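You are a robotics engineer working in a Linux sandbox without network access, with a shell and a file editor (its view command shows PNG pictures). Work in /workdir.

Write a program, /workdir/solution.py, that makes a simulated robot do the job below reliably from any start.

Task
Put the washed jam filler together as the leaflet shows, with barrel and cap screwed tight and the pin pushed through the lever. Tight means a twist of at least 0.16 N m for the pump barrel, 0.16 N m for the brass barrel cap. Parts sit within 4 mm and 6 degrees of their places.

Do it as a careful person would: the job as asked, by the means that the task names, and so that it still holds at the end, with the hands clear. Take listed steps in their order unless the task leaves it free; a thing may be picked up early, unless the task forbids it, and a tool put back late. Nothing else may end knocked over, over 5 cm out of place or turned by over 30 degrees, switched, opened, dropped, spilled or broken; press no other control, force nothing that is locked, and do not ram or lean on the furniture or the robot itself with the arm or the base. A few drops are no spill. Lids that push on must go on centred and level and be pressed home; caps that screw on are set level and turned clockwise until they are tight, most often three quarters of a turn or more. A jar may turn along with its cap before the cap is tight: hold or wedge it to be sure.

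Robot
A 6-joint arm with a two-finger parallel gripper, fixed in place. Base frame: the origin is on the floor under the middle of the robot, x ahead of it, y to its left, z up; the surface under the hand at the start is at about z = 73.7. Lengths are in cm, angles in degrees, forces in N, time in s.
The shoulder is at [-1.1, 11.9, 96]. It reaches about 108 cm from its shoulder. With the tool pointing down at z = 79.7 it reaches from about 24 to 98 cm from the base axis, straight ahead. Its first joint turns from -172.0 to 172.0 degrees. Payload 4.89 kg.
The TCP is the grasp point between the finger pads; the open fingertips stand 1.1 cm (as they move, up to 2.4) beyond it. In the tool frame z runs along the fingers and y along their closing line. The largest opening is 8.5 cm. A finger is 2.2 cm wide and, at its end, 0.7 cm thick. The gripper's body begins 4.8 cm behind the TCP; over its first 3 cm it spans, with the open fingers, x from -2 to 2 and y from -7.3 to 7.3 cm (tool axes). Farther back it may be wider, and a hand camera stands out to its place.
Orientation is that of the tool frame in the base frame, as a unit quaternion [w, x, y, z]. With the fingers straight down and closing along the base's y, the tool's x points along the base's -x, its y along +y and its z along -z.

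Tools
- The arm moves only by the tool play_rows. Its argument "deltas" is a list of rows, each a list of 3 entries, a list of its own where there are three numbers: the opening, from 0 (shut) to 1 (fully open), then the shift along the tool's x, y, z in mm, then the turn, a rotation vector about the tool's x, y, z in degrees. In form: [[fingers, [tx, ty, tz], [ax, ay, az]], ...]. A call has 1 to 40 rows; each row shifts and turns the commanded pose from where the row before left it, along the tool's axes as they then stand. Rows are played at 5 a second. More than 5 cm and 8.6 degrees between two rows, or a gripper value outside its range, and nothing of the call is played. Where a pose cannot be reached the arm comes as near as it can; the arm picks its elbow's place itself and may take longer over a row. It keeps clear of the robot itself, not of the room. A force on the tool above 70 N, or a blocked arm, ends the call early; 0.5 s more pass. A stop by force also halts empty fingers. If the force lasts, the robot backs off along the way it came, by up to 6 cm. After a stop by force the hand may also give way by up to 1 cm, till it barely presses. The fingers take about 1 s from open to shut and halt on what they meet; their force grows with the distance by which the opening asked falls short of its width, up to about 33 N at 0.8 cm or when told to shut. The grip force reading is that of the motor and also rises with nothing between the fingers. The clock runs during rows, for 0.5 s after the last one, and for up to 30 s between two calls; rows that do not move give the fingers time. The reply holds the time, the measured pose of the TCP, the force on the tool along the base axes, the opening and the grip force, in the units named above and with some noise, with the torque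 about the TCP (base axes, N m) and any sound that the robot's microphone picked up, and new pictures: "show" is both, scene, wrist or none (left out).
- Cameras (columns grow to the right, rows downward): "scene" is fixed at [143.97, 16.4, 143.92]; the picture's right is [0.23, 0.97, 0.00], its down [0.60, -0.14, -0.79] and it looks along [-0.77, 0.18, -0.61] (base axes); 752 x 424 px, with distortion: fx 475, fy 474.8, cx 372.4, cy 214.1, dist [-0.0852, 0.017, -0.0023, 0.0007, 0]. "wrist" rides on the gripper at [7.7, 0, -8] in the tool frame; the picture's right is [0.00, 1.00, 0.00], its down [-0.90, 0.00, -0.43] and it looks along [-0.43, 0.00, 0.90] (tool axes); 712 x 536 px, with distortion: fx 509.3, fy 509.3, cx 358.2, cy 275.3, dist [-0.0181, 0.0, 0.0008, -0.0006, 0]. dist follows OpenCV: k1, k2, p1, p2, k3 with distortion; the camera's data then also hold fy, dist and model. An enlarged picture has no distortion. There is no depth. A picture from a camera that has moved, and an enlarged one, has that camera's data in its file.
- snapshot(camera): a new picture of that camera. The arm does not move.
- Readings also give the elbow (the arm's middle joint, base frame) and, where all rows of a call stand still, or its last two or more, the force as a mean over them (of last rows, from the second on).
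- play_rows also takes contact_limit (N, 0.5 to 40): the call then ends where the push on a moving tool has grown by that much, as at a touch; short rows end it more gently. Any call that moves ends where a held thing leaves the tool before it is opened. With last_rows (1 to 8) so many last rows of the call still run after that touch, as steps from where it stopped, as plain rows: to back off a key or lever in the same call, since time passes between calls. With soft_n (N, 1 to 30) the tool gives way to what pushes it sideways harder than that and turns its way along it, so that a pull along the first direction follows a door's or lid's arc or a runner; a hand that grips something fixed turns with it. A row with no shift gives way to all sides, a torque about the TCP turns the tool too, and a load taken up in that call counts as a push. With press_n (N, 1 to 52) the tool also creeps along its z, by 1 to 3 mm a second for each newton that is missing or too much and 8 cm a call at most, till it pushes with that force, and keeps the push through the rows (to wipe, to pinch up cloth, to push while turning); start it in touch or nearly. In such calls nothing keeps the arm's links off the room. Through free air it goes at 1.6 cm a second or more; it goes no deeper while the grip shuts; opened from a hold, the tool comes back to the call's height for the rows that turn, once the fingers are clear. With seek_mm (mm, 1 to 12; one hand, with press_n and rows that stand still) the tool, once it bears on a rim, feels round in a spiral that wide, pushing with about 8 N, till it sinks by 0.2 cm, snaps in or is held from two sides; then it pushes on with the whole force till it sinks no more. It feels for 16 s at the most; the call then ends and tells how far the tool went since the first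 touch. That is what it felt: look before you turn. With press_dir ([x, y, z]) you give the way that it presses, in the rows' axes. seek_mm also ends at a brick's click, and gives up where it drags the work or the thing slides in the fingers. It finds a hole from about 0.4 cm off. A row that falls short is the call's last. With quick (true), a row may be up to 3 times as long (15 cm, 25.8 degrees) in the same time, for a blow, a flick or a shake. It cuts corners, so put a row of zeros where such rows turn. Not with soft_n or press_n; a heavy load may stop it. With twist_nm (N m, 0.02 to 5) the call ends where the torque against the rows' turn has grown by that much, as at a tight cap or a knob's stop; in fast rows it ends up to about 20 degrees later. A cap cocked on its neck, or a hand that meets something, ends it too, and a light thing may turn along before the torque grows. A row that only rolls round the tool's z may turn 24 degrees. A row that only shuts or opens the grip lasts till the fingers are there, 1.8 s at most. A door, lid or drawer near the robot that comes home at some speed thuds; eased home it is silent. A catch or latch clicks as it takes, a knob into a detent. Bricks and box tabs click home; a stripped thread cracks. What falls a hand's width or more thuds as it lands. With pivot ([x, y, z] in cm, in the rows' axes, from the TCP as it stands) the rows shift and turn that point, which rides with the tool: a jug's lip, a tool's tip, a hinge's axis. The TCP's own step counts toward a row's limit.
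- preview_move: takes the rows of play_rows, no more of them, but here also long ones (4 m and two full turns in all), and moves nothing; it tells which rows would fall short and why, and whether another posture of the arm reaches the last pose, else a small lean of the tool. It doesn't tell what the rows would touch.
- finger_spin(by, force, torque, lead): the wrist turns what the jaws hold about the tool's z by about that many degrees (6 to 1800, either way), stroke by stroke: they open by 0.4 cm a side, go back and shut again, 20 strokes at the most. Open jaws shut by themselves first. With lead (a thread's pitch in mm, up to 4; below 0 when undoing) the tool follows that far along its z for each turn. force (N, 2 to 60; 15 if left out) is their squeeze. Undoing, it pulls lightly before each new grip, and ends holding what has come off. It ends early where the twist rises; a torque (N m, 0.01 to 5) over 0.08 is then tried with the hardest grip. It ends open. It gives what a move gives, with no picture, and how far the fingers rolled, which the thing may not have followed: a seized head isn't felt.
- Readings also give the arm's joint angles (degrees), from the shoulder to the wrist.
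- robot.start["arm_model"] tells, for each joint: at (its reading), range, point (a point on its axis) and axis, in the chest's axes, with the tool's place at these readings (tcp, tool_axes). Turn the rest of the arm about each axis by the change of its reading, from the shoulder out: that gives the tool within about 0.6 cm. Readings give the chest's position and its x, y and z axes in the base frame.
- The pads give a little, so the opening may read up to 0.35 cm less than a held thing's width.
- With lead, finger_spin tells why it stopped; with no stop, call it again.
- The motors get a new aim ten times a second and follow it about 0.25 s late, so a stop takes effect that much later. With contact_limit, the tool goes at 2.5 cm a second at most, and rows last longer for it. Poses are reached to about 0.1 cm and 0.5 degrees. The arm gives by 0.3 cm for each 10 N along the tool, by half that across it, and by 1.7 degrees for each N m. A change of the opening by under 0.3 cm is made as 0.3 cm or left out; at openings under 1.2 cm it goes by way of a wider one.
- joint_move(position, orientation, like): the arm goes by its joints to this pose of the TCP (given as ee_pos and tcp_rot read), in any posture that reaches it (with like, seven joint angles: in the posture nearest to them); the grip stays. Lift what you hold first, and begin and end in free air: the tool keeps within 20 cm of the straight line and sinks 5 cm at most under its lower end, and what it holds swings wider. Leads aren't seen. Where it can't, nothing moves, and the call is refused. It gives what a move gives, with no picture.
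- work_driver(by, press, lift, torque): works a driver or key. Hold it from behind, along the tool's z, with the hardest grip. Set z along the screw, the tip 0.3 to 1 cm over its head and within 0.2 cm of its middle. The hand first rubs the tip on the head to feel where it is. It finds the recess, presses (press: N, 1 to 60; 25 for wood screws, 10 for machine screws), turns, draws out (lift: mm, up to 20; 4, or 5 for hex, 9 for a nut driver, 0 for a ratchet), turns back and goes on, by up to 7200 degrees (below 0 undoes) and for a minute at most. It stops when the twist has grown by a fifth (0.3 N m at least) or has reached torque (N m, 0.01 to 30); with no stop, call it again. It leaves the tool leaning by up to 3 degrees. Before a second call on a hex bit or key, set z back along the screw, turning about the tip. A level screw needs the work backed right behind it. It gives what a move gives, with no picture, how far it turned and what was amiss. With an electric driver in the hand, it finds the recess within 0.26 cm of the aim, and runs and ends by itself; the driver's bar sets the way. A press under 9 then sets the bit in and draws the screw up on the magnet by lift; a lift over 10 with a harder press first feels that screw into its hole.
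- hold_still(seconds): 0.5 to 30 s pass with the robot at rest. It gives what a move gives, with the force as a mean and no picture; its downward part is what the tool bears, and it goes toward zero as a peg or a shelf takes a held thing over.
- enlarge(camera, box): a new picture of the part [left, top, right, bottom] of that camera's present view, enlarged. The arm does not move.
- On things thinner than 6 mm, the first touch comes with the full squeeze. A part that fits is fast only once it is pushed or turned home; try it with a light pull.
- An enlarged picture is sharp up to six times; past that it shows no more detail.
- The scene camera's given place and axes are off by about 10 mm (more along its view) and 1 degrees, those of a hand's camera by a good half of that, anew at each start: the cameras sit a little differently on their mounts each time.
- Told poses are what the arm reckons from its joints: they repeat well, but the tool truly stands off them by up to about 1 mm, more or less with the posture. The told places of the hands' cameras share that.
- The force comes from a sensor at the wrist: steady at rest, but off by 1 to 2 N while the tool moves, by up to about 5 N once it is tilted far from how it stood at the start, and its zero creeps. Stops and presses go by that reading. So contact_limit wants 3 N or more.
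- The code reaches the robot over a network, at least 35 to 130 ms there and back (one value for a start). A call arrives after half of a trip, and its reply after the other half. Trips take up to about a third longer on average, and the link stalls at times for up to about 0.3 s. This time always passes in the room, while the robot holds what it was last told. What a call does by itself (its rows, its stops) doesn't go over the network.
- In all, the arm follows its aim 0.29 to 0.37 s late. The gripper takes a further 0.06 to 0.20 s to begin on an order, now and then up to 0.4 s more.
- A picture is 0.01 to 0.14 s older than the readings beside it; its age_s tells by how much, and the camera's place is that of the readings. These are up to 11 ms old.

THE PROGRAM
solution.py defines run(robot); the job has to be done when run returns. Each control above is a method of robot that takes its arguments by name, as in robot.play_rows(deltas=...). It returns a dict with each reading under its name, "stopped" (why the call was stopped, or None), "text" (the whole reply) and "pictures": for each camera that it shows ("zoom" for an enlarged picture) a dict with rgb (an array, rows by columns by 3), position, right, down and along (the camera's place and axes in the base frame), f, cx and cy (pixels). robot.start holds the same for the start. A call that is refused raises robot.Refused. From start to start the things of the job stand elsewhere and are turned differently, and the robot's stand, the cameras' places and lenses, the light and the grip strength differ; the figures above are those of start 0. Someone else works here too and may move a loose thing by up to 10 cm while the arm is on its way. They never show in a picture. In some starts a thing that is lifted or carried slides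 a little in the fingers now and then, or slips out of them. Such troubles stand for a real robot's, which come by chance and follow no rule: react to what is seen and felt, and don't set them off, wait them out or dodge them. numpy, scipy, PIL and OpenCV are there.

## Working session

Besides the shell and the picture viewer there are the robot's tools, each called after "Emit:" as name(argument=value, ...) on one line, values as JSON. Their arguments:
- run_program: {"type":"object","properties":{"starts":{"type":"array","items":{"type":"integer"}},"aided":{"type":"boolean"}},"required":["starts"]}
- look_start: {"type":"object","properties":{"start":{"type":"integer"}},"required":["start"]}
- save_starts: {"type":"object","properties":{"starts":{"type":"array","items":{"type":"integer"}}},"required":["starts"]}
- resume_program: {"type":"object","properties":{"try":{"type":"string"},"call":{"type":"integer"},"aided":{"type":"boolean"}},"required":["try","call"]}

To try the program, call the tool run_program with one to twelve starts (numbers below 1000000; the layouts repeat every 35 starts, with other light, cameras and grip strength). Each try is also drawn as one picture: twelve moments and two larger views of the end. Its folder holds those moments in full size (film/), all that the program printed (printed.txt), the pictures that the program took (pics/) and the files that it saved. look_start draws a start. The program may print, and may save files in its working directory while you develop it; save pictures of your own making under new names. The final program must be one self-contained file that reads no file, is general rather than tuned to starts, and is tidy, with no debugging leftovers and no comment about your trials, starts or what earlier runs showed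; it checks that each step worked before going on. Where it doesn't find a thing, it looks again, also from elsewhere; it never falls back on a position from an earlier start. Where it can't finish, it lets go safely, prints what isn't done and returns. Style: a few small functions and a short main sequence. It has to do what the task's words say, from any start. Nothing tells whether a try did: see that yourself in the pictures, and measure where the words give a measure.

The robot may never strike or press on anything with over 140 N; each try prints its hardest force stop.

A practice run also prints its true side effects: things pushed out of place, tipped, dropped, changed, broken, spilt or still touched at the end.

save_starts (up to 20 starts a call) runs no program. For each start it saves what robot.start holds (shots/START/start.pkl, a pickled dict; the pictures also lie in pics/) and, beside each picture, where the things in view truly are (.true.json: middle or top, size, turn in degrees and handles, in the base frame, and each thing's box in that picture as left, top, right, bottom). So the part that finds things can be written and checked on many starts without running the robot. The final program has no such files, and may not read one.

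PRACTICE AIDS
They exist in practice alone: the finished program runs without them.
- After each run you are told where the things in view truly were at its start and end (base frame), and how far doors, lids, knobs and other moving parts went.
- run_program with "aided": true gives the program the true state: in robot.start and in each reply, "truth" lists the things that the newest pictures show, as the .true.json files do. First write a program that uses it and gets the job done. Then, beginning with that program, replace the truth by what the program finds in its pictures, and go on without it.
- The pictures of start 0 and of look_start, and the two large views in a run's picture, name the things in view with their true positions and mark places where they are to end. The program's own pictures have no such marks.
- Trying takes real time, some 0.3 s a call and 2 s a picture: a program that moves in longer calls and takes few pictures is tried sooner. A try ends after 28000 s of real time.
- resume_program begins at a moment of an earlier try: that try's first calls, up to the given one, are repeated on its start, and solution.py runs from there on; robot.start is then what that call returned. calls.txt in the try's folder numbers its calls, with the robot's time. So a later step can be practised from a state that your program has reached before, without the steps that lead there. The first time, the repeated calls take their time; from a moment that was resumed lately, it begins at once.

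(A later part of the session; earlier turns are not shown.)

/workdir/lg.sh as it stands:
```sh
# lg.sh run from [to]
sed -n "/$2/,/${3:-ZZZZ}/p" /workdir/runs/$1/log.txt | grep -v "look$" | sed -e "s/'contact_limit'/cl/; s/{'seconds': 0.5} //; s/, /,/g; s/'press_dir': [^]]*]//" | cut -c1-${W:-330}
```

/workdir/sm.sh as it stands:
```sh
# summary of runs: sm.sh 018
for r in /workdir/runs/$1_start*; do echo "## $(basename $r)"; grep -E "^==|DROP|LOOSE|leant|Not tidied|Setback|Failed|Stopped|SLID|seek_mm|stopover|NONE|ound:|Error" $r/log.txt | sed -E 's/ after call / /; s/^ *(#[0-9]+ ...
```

```bash
cd /workdir && ls && ./sm.sh 023 && W=200 ./lg.sh 023_start27 "== pin"
```

```text
__pycache__
build.sh
built.py
d1.sh
exp
lg.sh
log.txt
mont.py
p1.sh
pics
runs
shots
show.py
sm.sh
solution.py
src
start0
sub.py
tab.py
v
## 023_start20
pan 37|the drip pan did not come up.|nozzle 96|stopover|valve 142|spring 167|barrel 192|stopover|piston 293|cap 318|lever 397|#416 SEEK the tool went since the first touch: [-0.2, 0.18, -0.49]|pin 426|SLIP|#479 SEEK the tool went since the first touch: [-0.01, -0.09, -0.06]|hopper 490|lid 516|
## 023_start21
pan 37|nozzle 62|valve 88|spring 113|barrel 138|2x stopover|piston 254|cap 279|lever 360|#379 SEEK the tool went since the first touch: [-0.06, 0.18, -0.41] stopped in row 8: it sank and bears again,|pin 389|stopover|hopper 441|the hopper gone.|stopover|lid 506|
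## 023_start22
pan 37|nozzle 62|stopover|valve 107|spring 132|the spring gone.|barrel 177|2x stopover|piston 297|cap 322|lever 404|pin 431|hopper 457|lid 483|
## 023_start23
pan 37|nozzle 62|valve 88|spring 113|barrel 138|stopover|piston 235|cap 260|SLID 0.77 [ 0.07 -0.01  0.57] [-0.   0.4 -0. ] 0.4s|lever 338|pin 363|NONE|2x stopover|#422 SEEK the tool went since the first touch: [-2.06, -2.29, -0.33] stopped in row 8: it sank and bears again|hopper 433|lid 459|
## 023_start24
pan 37|nozzle 62|valve 88|spring 113|barrel 138|2x stopover|piston 262|cap 287|lever 373|pin 398|#417 SEEK the tool went since the first touch: [-0.01, -0.02, -0.1] stopped in row 8: it sank and bears again,|hopper 428|lid 454|
## 023_start25
pan 37|#56 SEEK the tool went since the first touch: [-0.01, 0.04, -0.39] stopped in row 8: it sank and bears again, |nozzle 66|valve 92|spring 117|barrel 142|2x stopover|piston 262|cap 287|lever 369|pin 394|stopover|hopper 441|lid 467|
## 023_start26
pan 63|the drip pan gone.|nozzle 108|valve 134|spring 159|barrel 184|stopover|piston 283|cap 308|lever 401|#420 SEEK the tool went since the first touch: [0.02, 0.05, -1.82] stopped in row 8: it sank and bears again, |pin 430|hopper 456|lid 482|
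## 023_start27
pan 37|nozzle 62|valve 88|spring 113|barrel 138|2x stopover|piston 262|cap 287|lever 370|#389 SEEK the tool went since the first touch: [-0.08, 0.07, -1.15] stopped in row 8: it sank and bears again,|LOOSE lever|#440 SEEK the tool went since the first touch: [-0.43, 0.09, -0.22]|pin 450|2x NONE|there is no way to grip the pin.|2x NONE|there is no way to grip the pin.|2x NONE|there is no way to grip the pin.|2x NONE|there is no way to grip the pin.|2x NONE|there is no way to grip the pin.|stopover|the fingers missed the pin.|2x NONE|there is no way to grip the pin.|2x NONE|there is no way to grip the pin.|2x NONE|there is no way to grip the pin.|2x NONE|there is no way to grip the pin.|2x NONE|there is no way to grip the pin.|2x NONE|there is no way to grip the pin.|2x NONE|there is no way to grip the pin.|LOOSE nozzle|2x NONE|there is no way to grip the pin.|2x NONE|there is no way to grip the pin.|2x NONE|there is no way to grip the pin.|Stopped: there is no way to grip the pin.|
== pin after call 450
  #451 t1058 play15  p[67.32,75.43,84.26] F[-0.7,0.9,-0.5] M[-0.11,-0.08,-0.06] g8.53/0.0 
  #453 t1061 play12  p[54.77,80.68,88.85] F[1.0,-0.3,0.9] M[0.05,0.13,0.1] g8.53/0.1 
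 fit pin 0.74 [70.49 80.65 73.92] z[-0.46  0.89  0.02] [452,454]   [] 1s
 plan 1.8s NONE
 plan 1.5s NONE
 SHOVE None
Setback: there is no way to grip the pin.
  #455 t1070 play12  p[67.44,75.33,84.02] F[-0.4,0.4,0.0] M[-0.05,-0.04,-0.03] g8.53/0.2 
  #457 t1073 play12  p[54.93,80.65,88.69] F[1.4,-0.6,0.3] M[0.07,0.16,0.14] g8.53/0.1 
 fit pin 0.73 [70.49 80.67 73.96] z[-0.47  0.88  0.03] [456,458]   [] 1s
  #459 t1078 play13  p[23.24,69.92,109.15] F[0.5,0.3,-0.3] M[-0.05,0.09,-0.01] g8.53/0.1 
  #461 t1081 play12  p[42.1,70.73,107.3] F[-1.2,0.6,-0.6] M[-0.1,-0.12,-0.06] g8.53/0.1 
  #463 t1086 play22  p[7.11,80.94,101.78] F[1.1,-0.4,-0.1] M[0.06,0.11,0.11] g8.53/0.0 
 review [460,462,464] base 0.78/0.12 pan 0.63/0.12 nozzle 0.56/0.16 lever 0.85/0.39
 plan 1.6s NONE
 plan 1.4s NONE
 SHOVE None
Setback: there is no way to grip the pin.
  #465 t1097 play19  p[61.72,77.22,87.12] F[0.2,-0.5,0.2] M[0.04,0.02,0.08] g8.53/0.1 
  #467 t1100 play10  p[69.21,73.25,83.16] F[-1.2,1.2,-0.6] M[-0.14,-0.11,-0.14] g8.53/0.1 
 fit pin 0.71 [70.5  80.68 73.9 ] z[-0.47  0.88  0.04] [466,468]   [] 1s
  #469 t1104 play14  p[27.48,68.55,109.38] F[0.0,0.5,-0.6] M[-0.08,0.02,0.0] g8.53/0.2 
  #471 t1107 play12  p[13.23,80.9,107.31] F[0.7,-0.3,0.2] M[0.02,0.11,0.06] g8.53/0.1 
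  #473 t1112 play21  p[42.02,70.69,107.35] F[-1.0,0.5,-1.1] M[-0.09,-0.07,-0.04] g8.53/0.0 
 review [470,472,474] base 0.78/0.07 pan 0.62/0.08 nozzle 0.61/0.19 lever 0.86/0.36
 plan 1.6s NONE
 plan 1.5s NONE
 SHOVE None
Setback: there is no way to grip the pin.
  #475 t1122 play12  p[67.54,75.42,84.08] F[-0.7,0.7,0.2] M[-0.14,-0.05,-0.05] g8.53/0.0 
  #477 t1125 play14  p[54.98,80.67,88.6] F[1.0,0.1,0.7] M[-0.01,0.15,0.07] g8.53/0.2 
 fit pin 0.74 [70.51 80.68 73.89] z[-0.47  0.88  0.03] [476,478]   [] 1s
  #479 t1130 play13  p[23.31,70.15,109.44] F[0.1,0.2,-0.3] M[-0.03,0.03,0.0] g8.53/0.0 
  #481 t1133 play12  p[39.32,72.84,109.32] F[-0.5,0.1,-0.7] M[-0.03,-0.05,-0.01] g8.53/0.2 
  #483 t1138 play22  p[7.03,81.16,101.9] F[1.5,-0.5,0.6] M[0.07,0.19,0.11] g8.53/0.0 
 review [480,482,484] base 0.81/0.12 pan 0.65/0.13 nozzle 0.63/0.14 lever 0.82/0.37
 plan 1.6s NONE
 plan 1.6s NONE
 SHOVE None
Setback: there is no way to grip the pin.
  #485 t1149 play20  p[63.43,74.62,86.81] F[-0.3,0.4,-0.2] M[-0.06,-0.06,0.01] g8.53/0.0 
  #487 t1153 play13  p[71.86,73.4,83.14] F[-1.5,1.3,-0.9] M[-0.14,-0.12,-0.13] g8.53/0.1 
 fit pin 0.66 [70.54 80.73 73.84] z[-0.5   0.86  0.07] [486,488]   [] 1s
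  #489 t1158 play15  p[27.25,68.44,109.21] F[0.0,0.4,-0.4] M[-0.06,0.03,0.01] g8.53/0.1 
  #491 t1161 play13  p[16.98,81.04,109.3] F[0.8,-0.6,0.0] M[0.04,0.11,0.04] g8.53/0.0 
  #493 t1166 play22  p[46.95,66.66,101.88] F[-1.4,2.1,-1.2] M[-0.24,-0.07,0.0] g8.53/0.0 
 review [490,492,494] base 0.75/0.07 pan 0.68/0.10 nozzle 0.57/0.21 lever 0.85/0.38
 plan 1.5s NONE
 plan 1.4s NONE
 SHOVE None
Setback: there is no way to grip the pin.
  #495 t1175 play10  p[68.95,71.58,86.96] F[-0.9,1.5,-0.2] M[-0.2,-0.1,-0.08] g8.53/0.0 
  #497 t1178 play10  p[61.76,77.58,86.97] F[0.2,0.0,-0.1] M[0.02,-0.01,0.05] g8.53/0.1 
 fit pin 0.70 [70.44 80.6  73.99] z[-0.45  0.89  0.02] [496,498]   [] 1s
  #499 t1182 play15  p[19.87,73.03,109.19] F[-0.4,-0.2,-0.3] M[0.01,-0.04,0.02] g8.53/0.2 
  #501 t1186 play12  p[37.78,66.94,107.27] F[-1.1,1.0,-1.1] M[-0.13,-0.12,-0.06] g8.53/0.0 
  #503 t1188 play4  p[39.27,72.96,109.35] F[-0.8,0.8,-0.8] M[-0.14,-0.11,-0.01] g8.53/0.1 
 review [500,502,504] base 0.79/0.04 pan 0.61/0.17 nozzle 0.57/0.23 lever 0.81/0.39
 plan 15.2s cost 7.6 open 1.5 tilt 47 q[ 34.  87.  18. 131.  50. 100.] cost 4.6 open 2.6 tilt 43 q[26. 68. 40. 71. 66. 14.] [-2.37  0.    1.04] stopover
  #505 t1207 play3  p[39.28,72.95,109.37] F[-0.43,0.57,-0.63] M[-0.08,-0.05,-0.01] g1.51/0.0 
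  #506 t1213 play29  p[70.9,75.14,79.5] F[-2.1,2.6,-1.1] M[-0.18,-0.16,-0.24] g1.51/0.0 
 fit pin 0.73 [70.4  80.59 73.8 ] z[-0.45  0.89  0.01] [507] True 
  #508 t1216 play11 {cl: 5} p[70.4,78.73,76.21] F[-2.0,2.8,-0.7] M[-0.2,-0.12,-0.24] g1.51/0.2 
 fit pin 0.76 [70.47 80.59 73.66] z[-0.46  0.89  0.03] [509] True 
  #510 t1218 play3  p[70.42,78.71,76.25] F[-1.83,2.69,0.08] M[-0.2,-0.12,-0.23] g0.0/32.4 
  #511 t1220 play3  p[70.42,78.71,76.26] F[-1.83,2.94,-0.4] M[-0.23,-0.09,-0.21] g1.47/0.1 
  #512 t1222 play8  p[70.8,75.08,79.66] F[-1.6,3.0,-1.1] M[-0.19,-0.09,-0.24] g1.47/0.1 
Setback: the fingers missed the pin.
  #513 t1227 play19  p[61.72,77.53,87.1] F[0.7,0.0,-0.3] M[0.01,0.08,0.05] g1.47/0.0 
  #514 t1229 play3  p[61.72,77.52,87.08] F[0.81,-0.09,-0.37] M[0.04,0.05,0.06] g8.53/0.1 
  #516 t1232 play10  p[69.22,73.29,83.21] F[-1.3,1.7,-0.4] M[-0.22,-0.13,-0.14] g8.53/0.0 
 fit pin 0.69 [70.97 81.01 73.96] z[-0.43  0.9   0.02] [515,517]   [] 1s
  #518 t1236 play13  p[31.71,68.39,109.33] F[-0.5,0.8,-0.9] M[-0.1,-0.02,-0.05] g8.53/0.1 
  #520 t1241 play16  p[16.91,80.99,109.31] F[0.1,-0.2,-0.6] M[0.01,-0.02,0.03] g8.53/0.0 
  #522 t1244 play10  p[18.44,61.56,101.75] F[-0.4,1.0,-0.2] M[-0.13,-0.03,-0.07] g8.53/0.0 
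 review [519,521,523] base 0.79/0.06 pan 0.63/0.20 nozzle 0.66/0.16 lever 0.84/0.38
 plan 1.4s NONE
 plan 1.3s NONE
 SHOVE None
Setback: there is no way to grip the pin.
  #524 t1253 play18  p[64.28,69.28,90.44] F[-0.8,1.1,-0.1] M[-0.18,-0.09,-0.08] g8.53/0.0 
  #526 t1256 play9  p[72.89,70.14,85.59] F[-1.7,1.5,-0.3] M[-0.17,-0.17,-0.14] g8.53/0.1 
 fit pin 0.64 [70.98 81.07 73.84] z[-0.45  0.89  0.06] [525,527]   [] 1s
  #528 t1261 play19  p[23.26,70.12,109.23] F[-0.3,0.2,-0.7] M[-0.04,-0.04,-0.01] g8.53/0.1 
  #530 t1265 play12  p[40.87,61.45,101.93] F[-0.9,2.1,-1.2] M[-0.2,-0.02,-0.02] g8.53/0.0 
  #532 t1269 play19  p[9.99,81.11,104.83] F[1.2,-0.7,0.1] M[0.1,0.13,0.11] g8.53/0.0 
 review [529,531,533] base 0.78/0.09 pan 0.63/0.08 nozzle 0.67/0.15 lever 0.82/0.36
 plan 1.3s NONE
 plan 1.3s NONE
 SHOVE None
Setback: there is no way to grip the pin.
  #534 t1279 play18  p[65.55,71.78,92.05] F[-0.5,0.6,-0.1] M[-0.12,-0.05,-0.01] g8.53/0.1 
  #536 t1282 play7  p[72.95,70.25,85.47] F[-1.5,2.3,-0.8] M[-0.25,-0.11,-0.13] g8.53/0.0 
 fit pin 0.63 [70.95 81.08 73.94] z[-0.43  0.9  -0.  ] [535,537]   [] 1s
  #538 t1286 play17  p[27.41,68.37,109.38] F[0.0,0.7,-0.3] M[-0.11,0.02,0.01] g8.53/0.1 
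  #540 t1290 play11  p[17.72,76.72,109.28] F[0.3,0.2,-0.5] M[-0.07,0.05,0.02] g8.53/0.0 
  #542 t1295 play21  p[42.03,70.62,107.42] F[-0.6,1.2,-0.7] M[-0.18,-0.05,-0.02] g8.53/0.0 
 review [539,541,543] base 0.77/0.08 pan 0.66/0.06 nozzle 0.56/0.18 lever 0.84/0.36
 plan 1.3s NONE
 plan 1.2s NONE
 SHOVE None
Setback: there is no way to grip the pin.
  #544 t1303 play12  p[69.8,73.72,83.25] F[-1.0,1.8,-0.2] M[-0.22,-0.11,-0.13] g8.53/0.1 
  #546 t1306 play10  p[60.75,72.58,90.68] F[-0.3,0.8,-0.1] M[-0.1,-0.02,0.0] g8.53/0.0 
 fit pin 0.64 [70.98 81.06 73.92] z[-0.44  0.9   0.01] [545,547]   [] 1s
  #548 t1310 play14  p[21.54,66.76,107.3] F[-0.2,0.3,-0.7] M[-0.04,0.0,-0.02] g8.53/0.0 
  #550 t1314 play15  p[41.97,70.6,107.33] F[-1.4,1.1,-0.5] M[-0.19,-0.14,-0.04] g8.53/0.0 
  #552 t1319 play21  p[16.91,81.09,109.34] F[0.7,-0.4,-0.4] M[0.06,0.1,0.04] g8.53/0.2 
 review [549,551,553] base 0.76/0.09 pan 0.63/0.09 nozzle 0.65/0.16 lever 0.85/0.38
 plan 1.2s NONE
 plan 1.1s NONE
 SHOVE None
Setback: there is no way to grip the pin.
  #554 t1329 play20  p[65.47,71.28,85.41] F[0.0,1.0,0.3] M[-0.14,0.02,-0.03] g8.53/0.0 
  #556 t1332 play10  p[56.38,75.78,88.71] F[0.9,-0.3,0.5] M[0.04,0.13,0.08] g8.53/0.0 
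 fit pin 0.71 [70.98 81.03 73.9 ] z[-0.44  0.9   0.04] [555,557]   [] 1s
  #558 t1336 play15  p[17.64,76.63,109.22] F[0.3,-0.2,-0.5] M[0.01,0.05,0.02] g8.53/0.1 
  #560 t1340 play12  p[31.81,68.55,109.31] F[-0.6,0.8,-0.8] M[-0.13,-0.06,-0.02] g8.53/0.0 
  #562 t1342 play10  p[52.01,62.43,106.4] F[-1.1,2.7,-1.3] M[-0.3,-0.03,0.01] g8.53/0.1 
 review [559,561,563] base 0.75/0.08 pan 0.71/0.18 nozzle 0.57/0.20 lever 0.81/0.40
 plan 1.3s NONE
 plan 1.2s NONE
 SHOVE None
Setback: there is no way to grip the pin.
  #564 t1351 play15  p[69.1,70.25,92.35] F[-0.3,0.5,-0.3] M[-0.06,0.0,-0.01] g8.53/0.1 
  #566 t1355 play15  p[56.47,75.82,88.52] F[0.3,-0.3,0.6] M[0.03,0.07,0.09] g8.53/0.0 
 fit pin 0.65 [70.95 81.   73.9 ] z[-0.44  0.9   0.03] [565,567]   [] 1s
  #568 t1359 play13  p[14.3,75.53,107.5] F[0.0,-0.2,-0.1] M[0.01,0.0,0.03] g8.53/0.1 
  #570 t1363 play13  p[31.16,72.28,110.68] F[-0.6,0.3,-0.6] M[-0.07,-0.07,0.0] g8.53/0.1 
  #572 t1365 play7  p[40.82,61.56,101.91] F[-1.4,2.2,-0.5] M[-0.27,-0.09,-0.09] g8.53/0.0 
 review [569,571,573] base 0.77/0.08 pan 0.67/0.18 nozzle 0.66/0.18 lever 0.75/0.34
 plan 1.2s NONE
 plan 1.1s NONE
 SHOVE None
Setback: there is no way to grip the pin.
  #574 t1373 play13  p[67.26,74.59,82.99] F[-0.9,1.6,0.0] M[-0.2,-0.1,-0.1] g8.53/0.1 
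  #576 t1377 play15  p[51.94,81.02,95.79] F[1.4,-0.3,0.2] M[0.04,0.18,0.09] g8.53/0.0 
 fit pin 0.71 [70.99 81.04 73.93] z[-0.43  0.9   0.02] [575,577]   [] 1s
  #578 t1381 play12  p[22.96,75.3,110.96] F[-0.2,0.0,-0.8] M[-0.03,-0.03,-0.01] g8.53/0.1 
  #580 t1386 play20  p[42.12,70.67,107.23] F[-1.1,1.1,-0.3] M[-0.19,-0.12,-0.04] g8.53/0.0 
  #582 t1389 play11  p[25.68,58.95,101.81] F[-1.5,1.1,-0.5] M[-0.11,-0.14,-0.14] g8.53/0.1 
 review [579,581,583] base 0.75/0.08 pan 0.64/0.26 nozzle 0.46/0.22 lever 0.84/0.34
 plan 1.2s NONE
 plan 1.1s NONE
 SHOVE None
Setback: there is no way to grip the pin.
  #584 t1399 play24  p[66.36,72.98,86.94] F[-0.5,1.0,0.4] M[-0.17,-0.05,-0.06] g8.53/0.0 
  #586 t1402 play11  p[56.37,75.76,88.59] F[0.4,-0.2,0.4] M[0.02,0.05,0.09] g8.53/0.0 
 fit pin 0.66 [70.95 81.   73.9 ] z[-0.4   0.92  0.01] [585,587]   [] 1s
  #588 t1407 play17  p[19.84,72.89,109.35] F[-0.5,0.5,-0.5] M[-0.07,-0.09,0.01] g8.53/0.0 
  #590 t1411 play17  p[42.59,70.22,116.05] F[-0.1,0.0,-0.3] M[-0.04,0.0,0.0] g8.53/0.1 
  #592 t1415 play13  p[34.64,52.33,106.29] F[-1.5,1.7,-0.6] M[-0.18,-0.11,-0.12] g8.53/0.1 
 review [589,591,593] base 0.80/0.05 pan 0.68/0.13 nozzle 0.48/0.51 lever 0.78/0.34 LOOSE nozzle
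  #594 t1420 play15  p[25.42,83.32,95.16] F[-0.4,-0.1,0.2] M[-0.01,-0.03,-0.01] g8.53/0.0 
  #596 t1424 play13  p[38.48,80.86,98.49] F[-0.9,0.9,-1.0] M[-0.13,-0.04,-0.03] g8.53/0.0 
 fit nozzle 0.64 [28.75 89.08 77.69] z[-0.    1.   -0.05] [595,597]   [0.33] 1s
  #598 t1428 play11  p[69.39,71.82,86.97] F[-1.7,0.4,0.0] M[-0.09,-0.17,-0.11] g8.53/0.1 
  #600 t1431 play10  p[63.79,75.01,86.97] F[0.2,0.5,-0.2] M[-0.06,0.05,0.02] g8.53/0.1 
 fit pin 0.66 [70.98 81.03 73.92] z[-0.44  0.9   0.03] [599,601]   [] 1s
 plan 1.2s NONE
 plan 1.2s NONE
 SHOVE None
Setback: there is no way to grip the pin.
  #602 t1436 play3  p[60.79,72.46,90.63] F[-0.3,0.0,0.0] M[0.0,-0.04,0.0] g8.53/0.0 
  #604 t1439 play11  p[69.37,71.93,86.99] F[-1.3,1.0,-0.3] M[-0.14,-0.13,-0.1] g8.53/0.0 
 fit pin 0.60 [70.95 81.04 73.83] z[-0.42  0.9   0.07] [603,605]   [] 1s
  #606 t1444 play18  p[33.96,73.27,110.82] F[-0.1,-0.1,-0.1] M[0.0,-0.02,0.02] g8.53/0.0 
  #608 t1449 play16  p[14.29,75.38,107.33] F[0.6,-0.4,0.2] M[0.04,0.08,0.05] g8.53/0.2 
  #610 t1452 play14  p[34.73,52.33,106.19] F[-1.5,1.7,-0.8] M[-0.18,-0.12,-0.14] g8.53/0.1 
 review [607,609,611] base 0.83/0.09 pan 0.61/0.12 nozzle 0.65/0.16 lever 0.79/0.35
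 plan 1.3s NONE
 plan 1.2s NONE
 SHOVE None
Setback: there is no way to grip the pin.
  #612 t1461 play15  p[67.26,74.58,82.91] F[-0.7,0.8,0.4] M[-0.15,-0.05,-0.08] g8.53/0.1 
  #614 t1464 play10  p[73.64,65.73,88.59] F[-1.7,1.9,-0.8] M[-0.2,-0.14,-0.17] g8.53/0.0 
 fit pin 0.65 [70.98 80.93 73.98] z[-0.46  0.89  0.04] [613,615]   [] 1s
  #616 t1469 play19  p[28.01,72.64,110.76] F[-0.2,-0.2,-0.4] M[-0.01,-0.04,0.01] g8.53/0.1 
  #618 t1474 play19  p[8.2,80.99,113.4] F[0.4,-0.2,0.3] M[0.01,0.04,0.05] g8.53/0.1 
  #620 t1479 play24  p[44.67,68.48,104.82] F[-1.4,1.6,-0.8] M[-0.23,-0.13,-0.06] g8.53/0.1 
 review [617,619,621] base 0.76/0.10 pan 0.70/0.26 nozzle 0.70/0.17 lever 0.84/0.37
 plan 1.2s NONE
 plan 1.2s NONE
 SHOVE None
Setback: there is no way to grip the pin.
Stopped: there is no way to grip the pin.
  #622 t1486 play4  p[44.65,68.48,111.83] F[-1.2,1.5,-0.8] M[-0.22,-0.07,-0.04] g8.53/0.0 
Not fitted: pin,hopper,lid.
```

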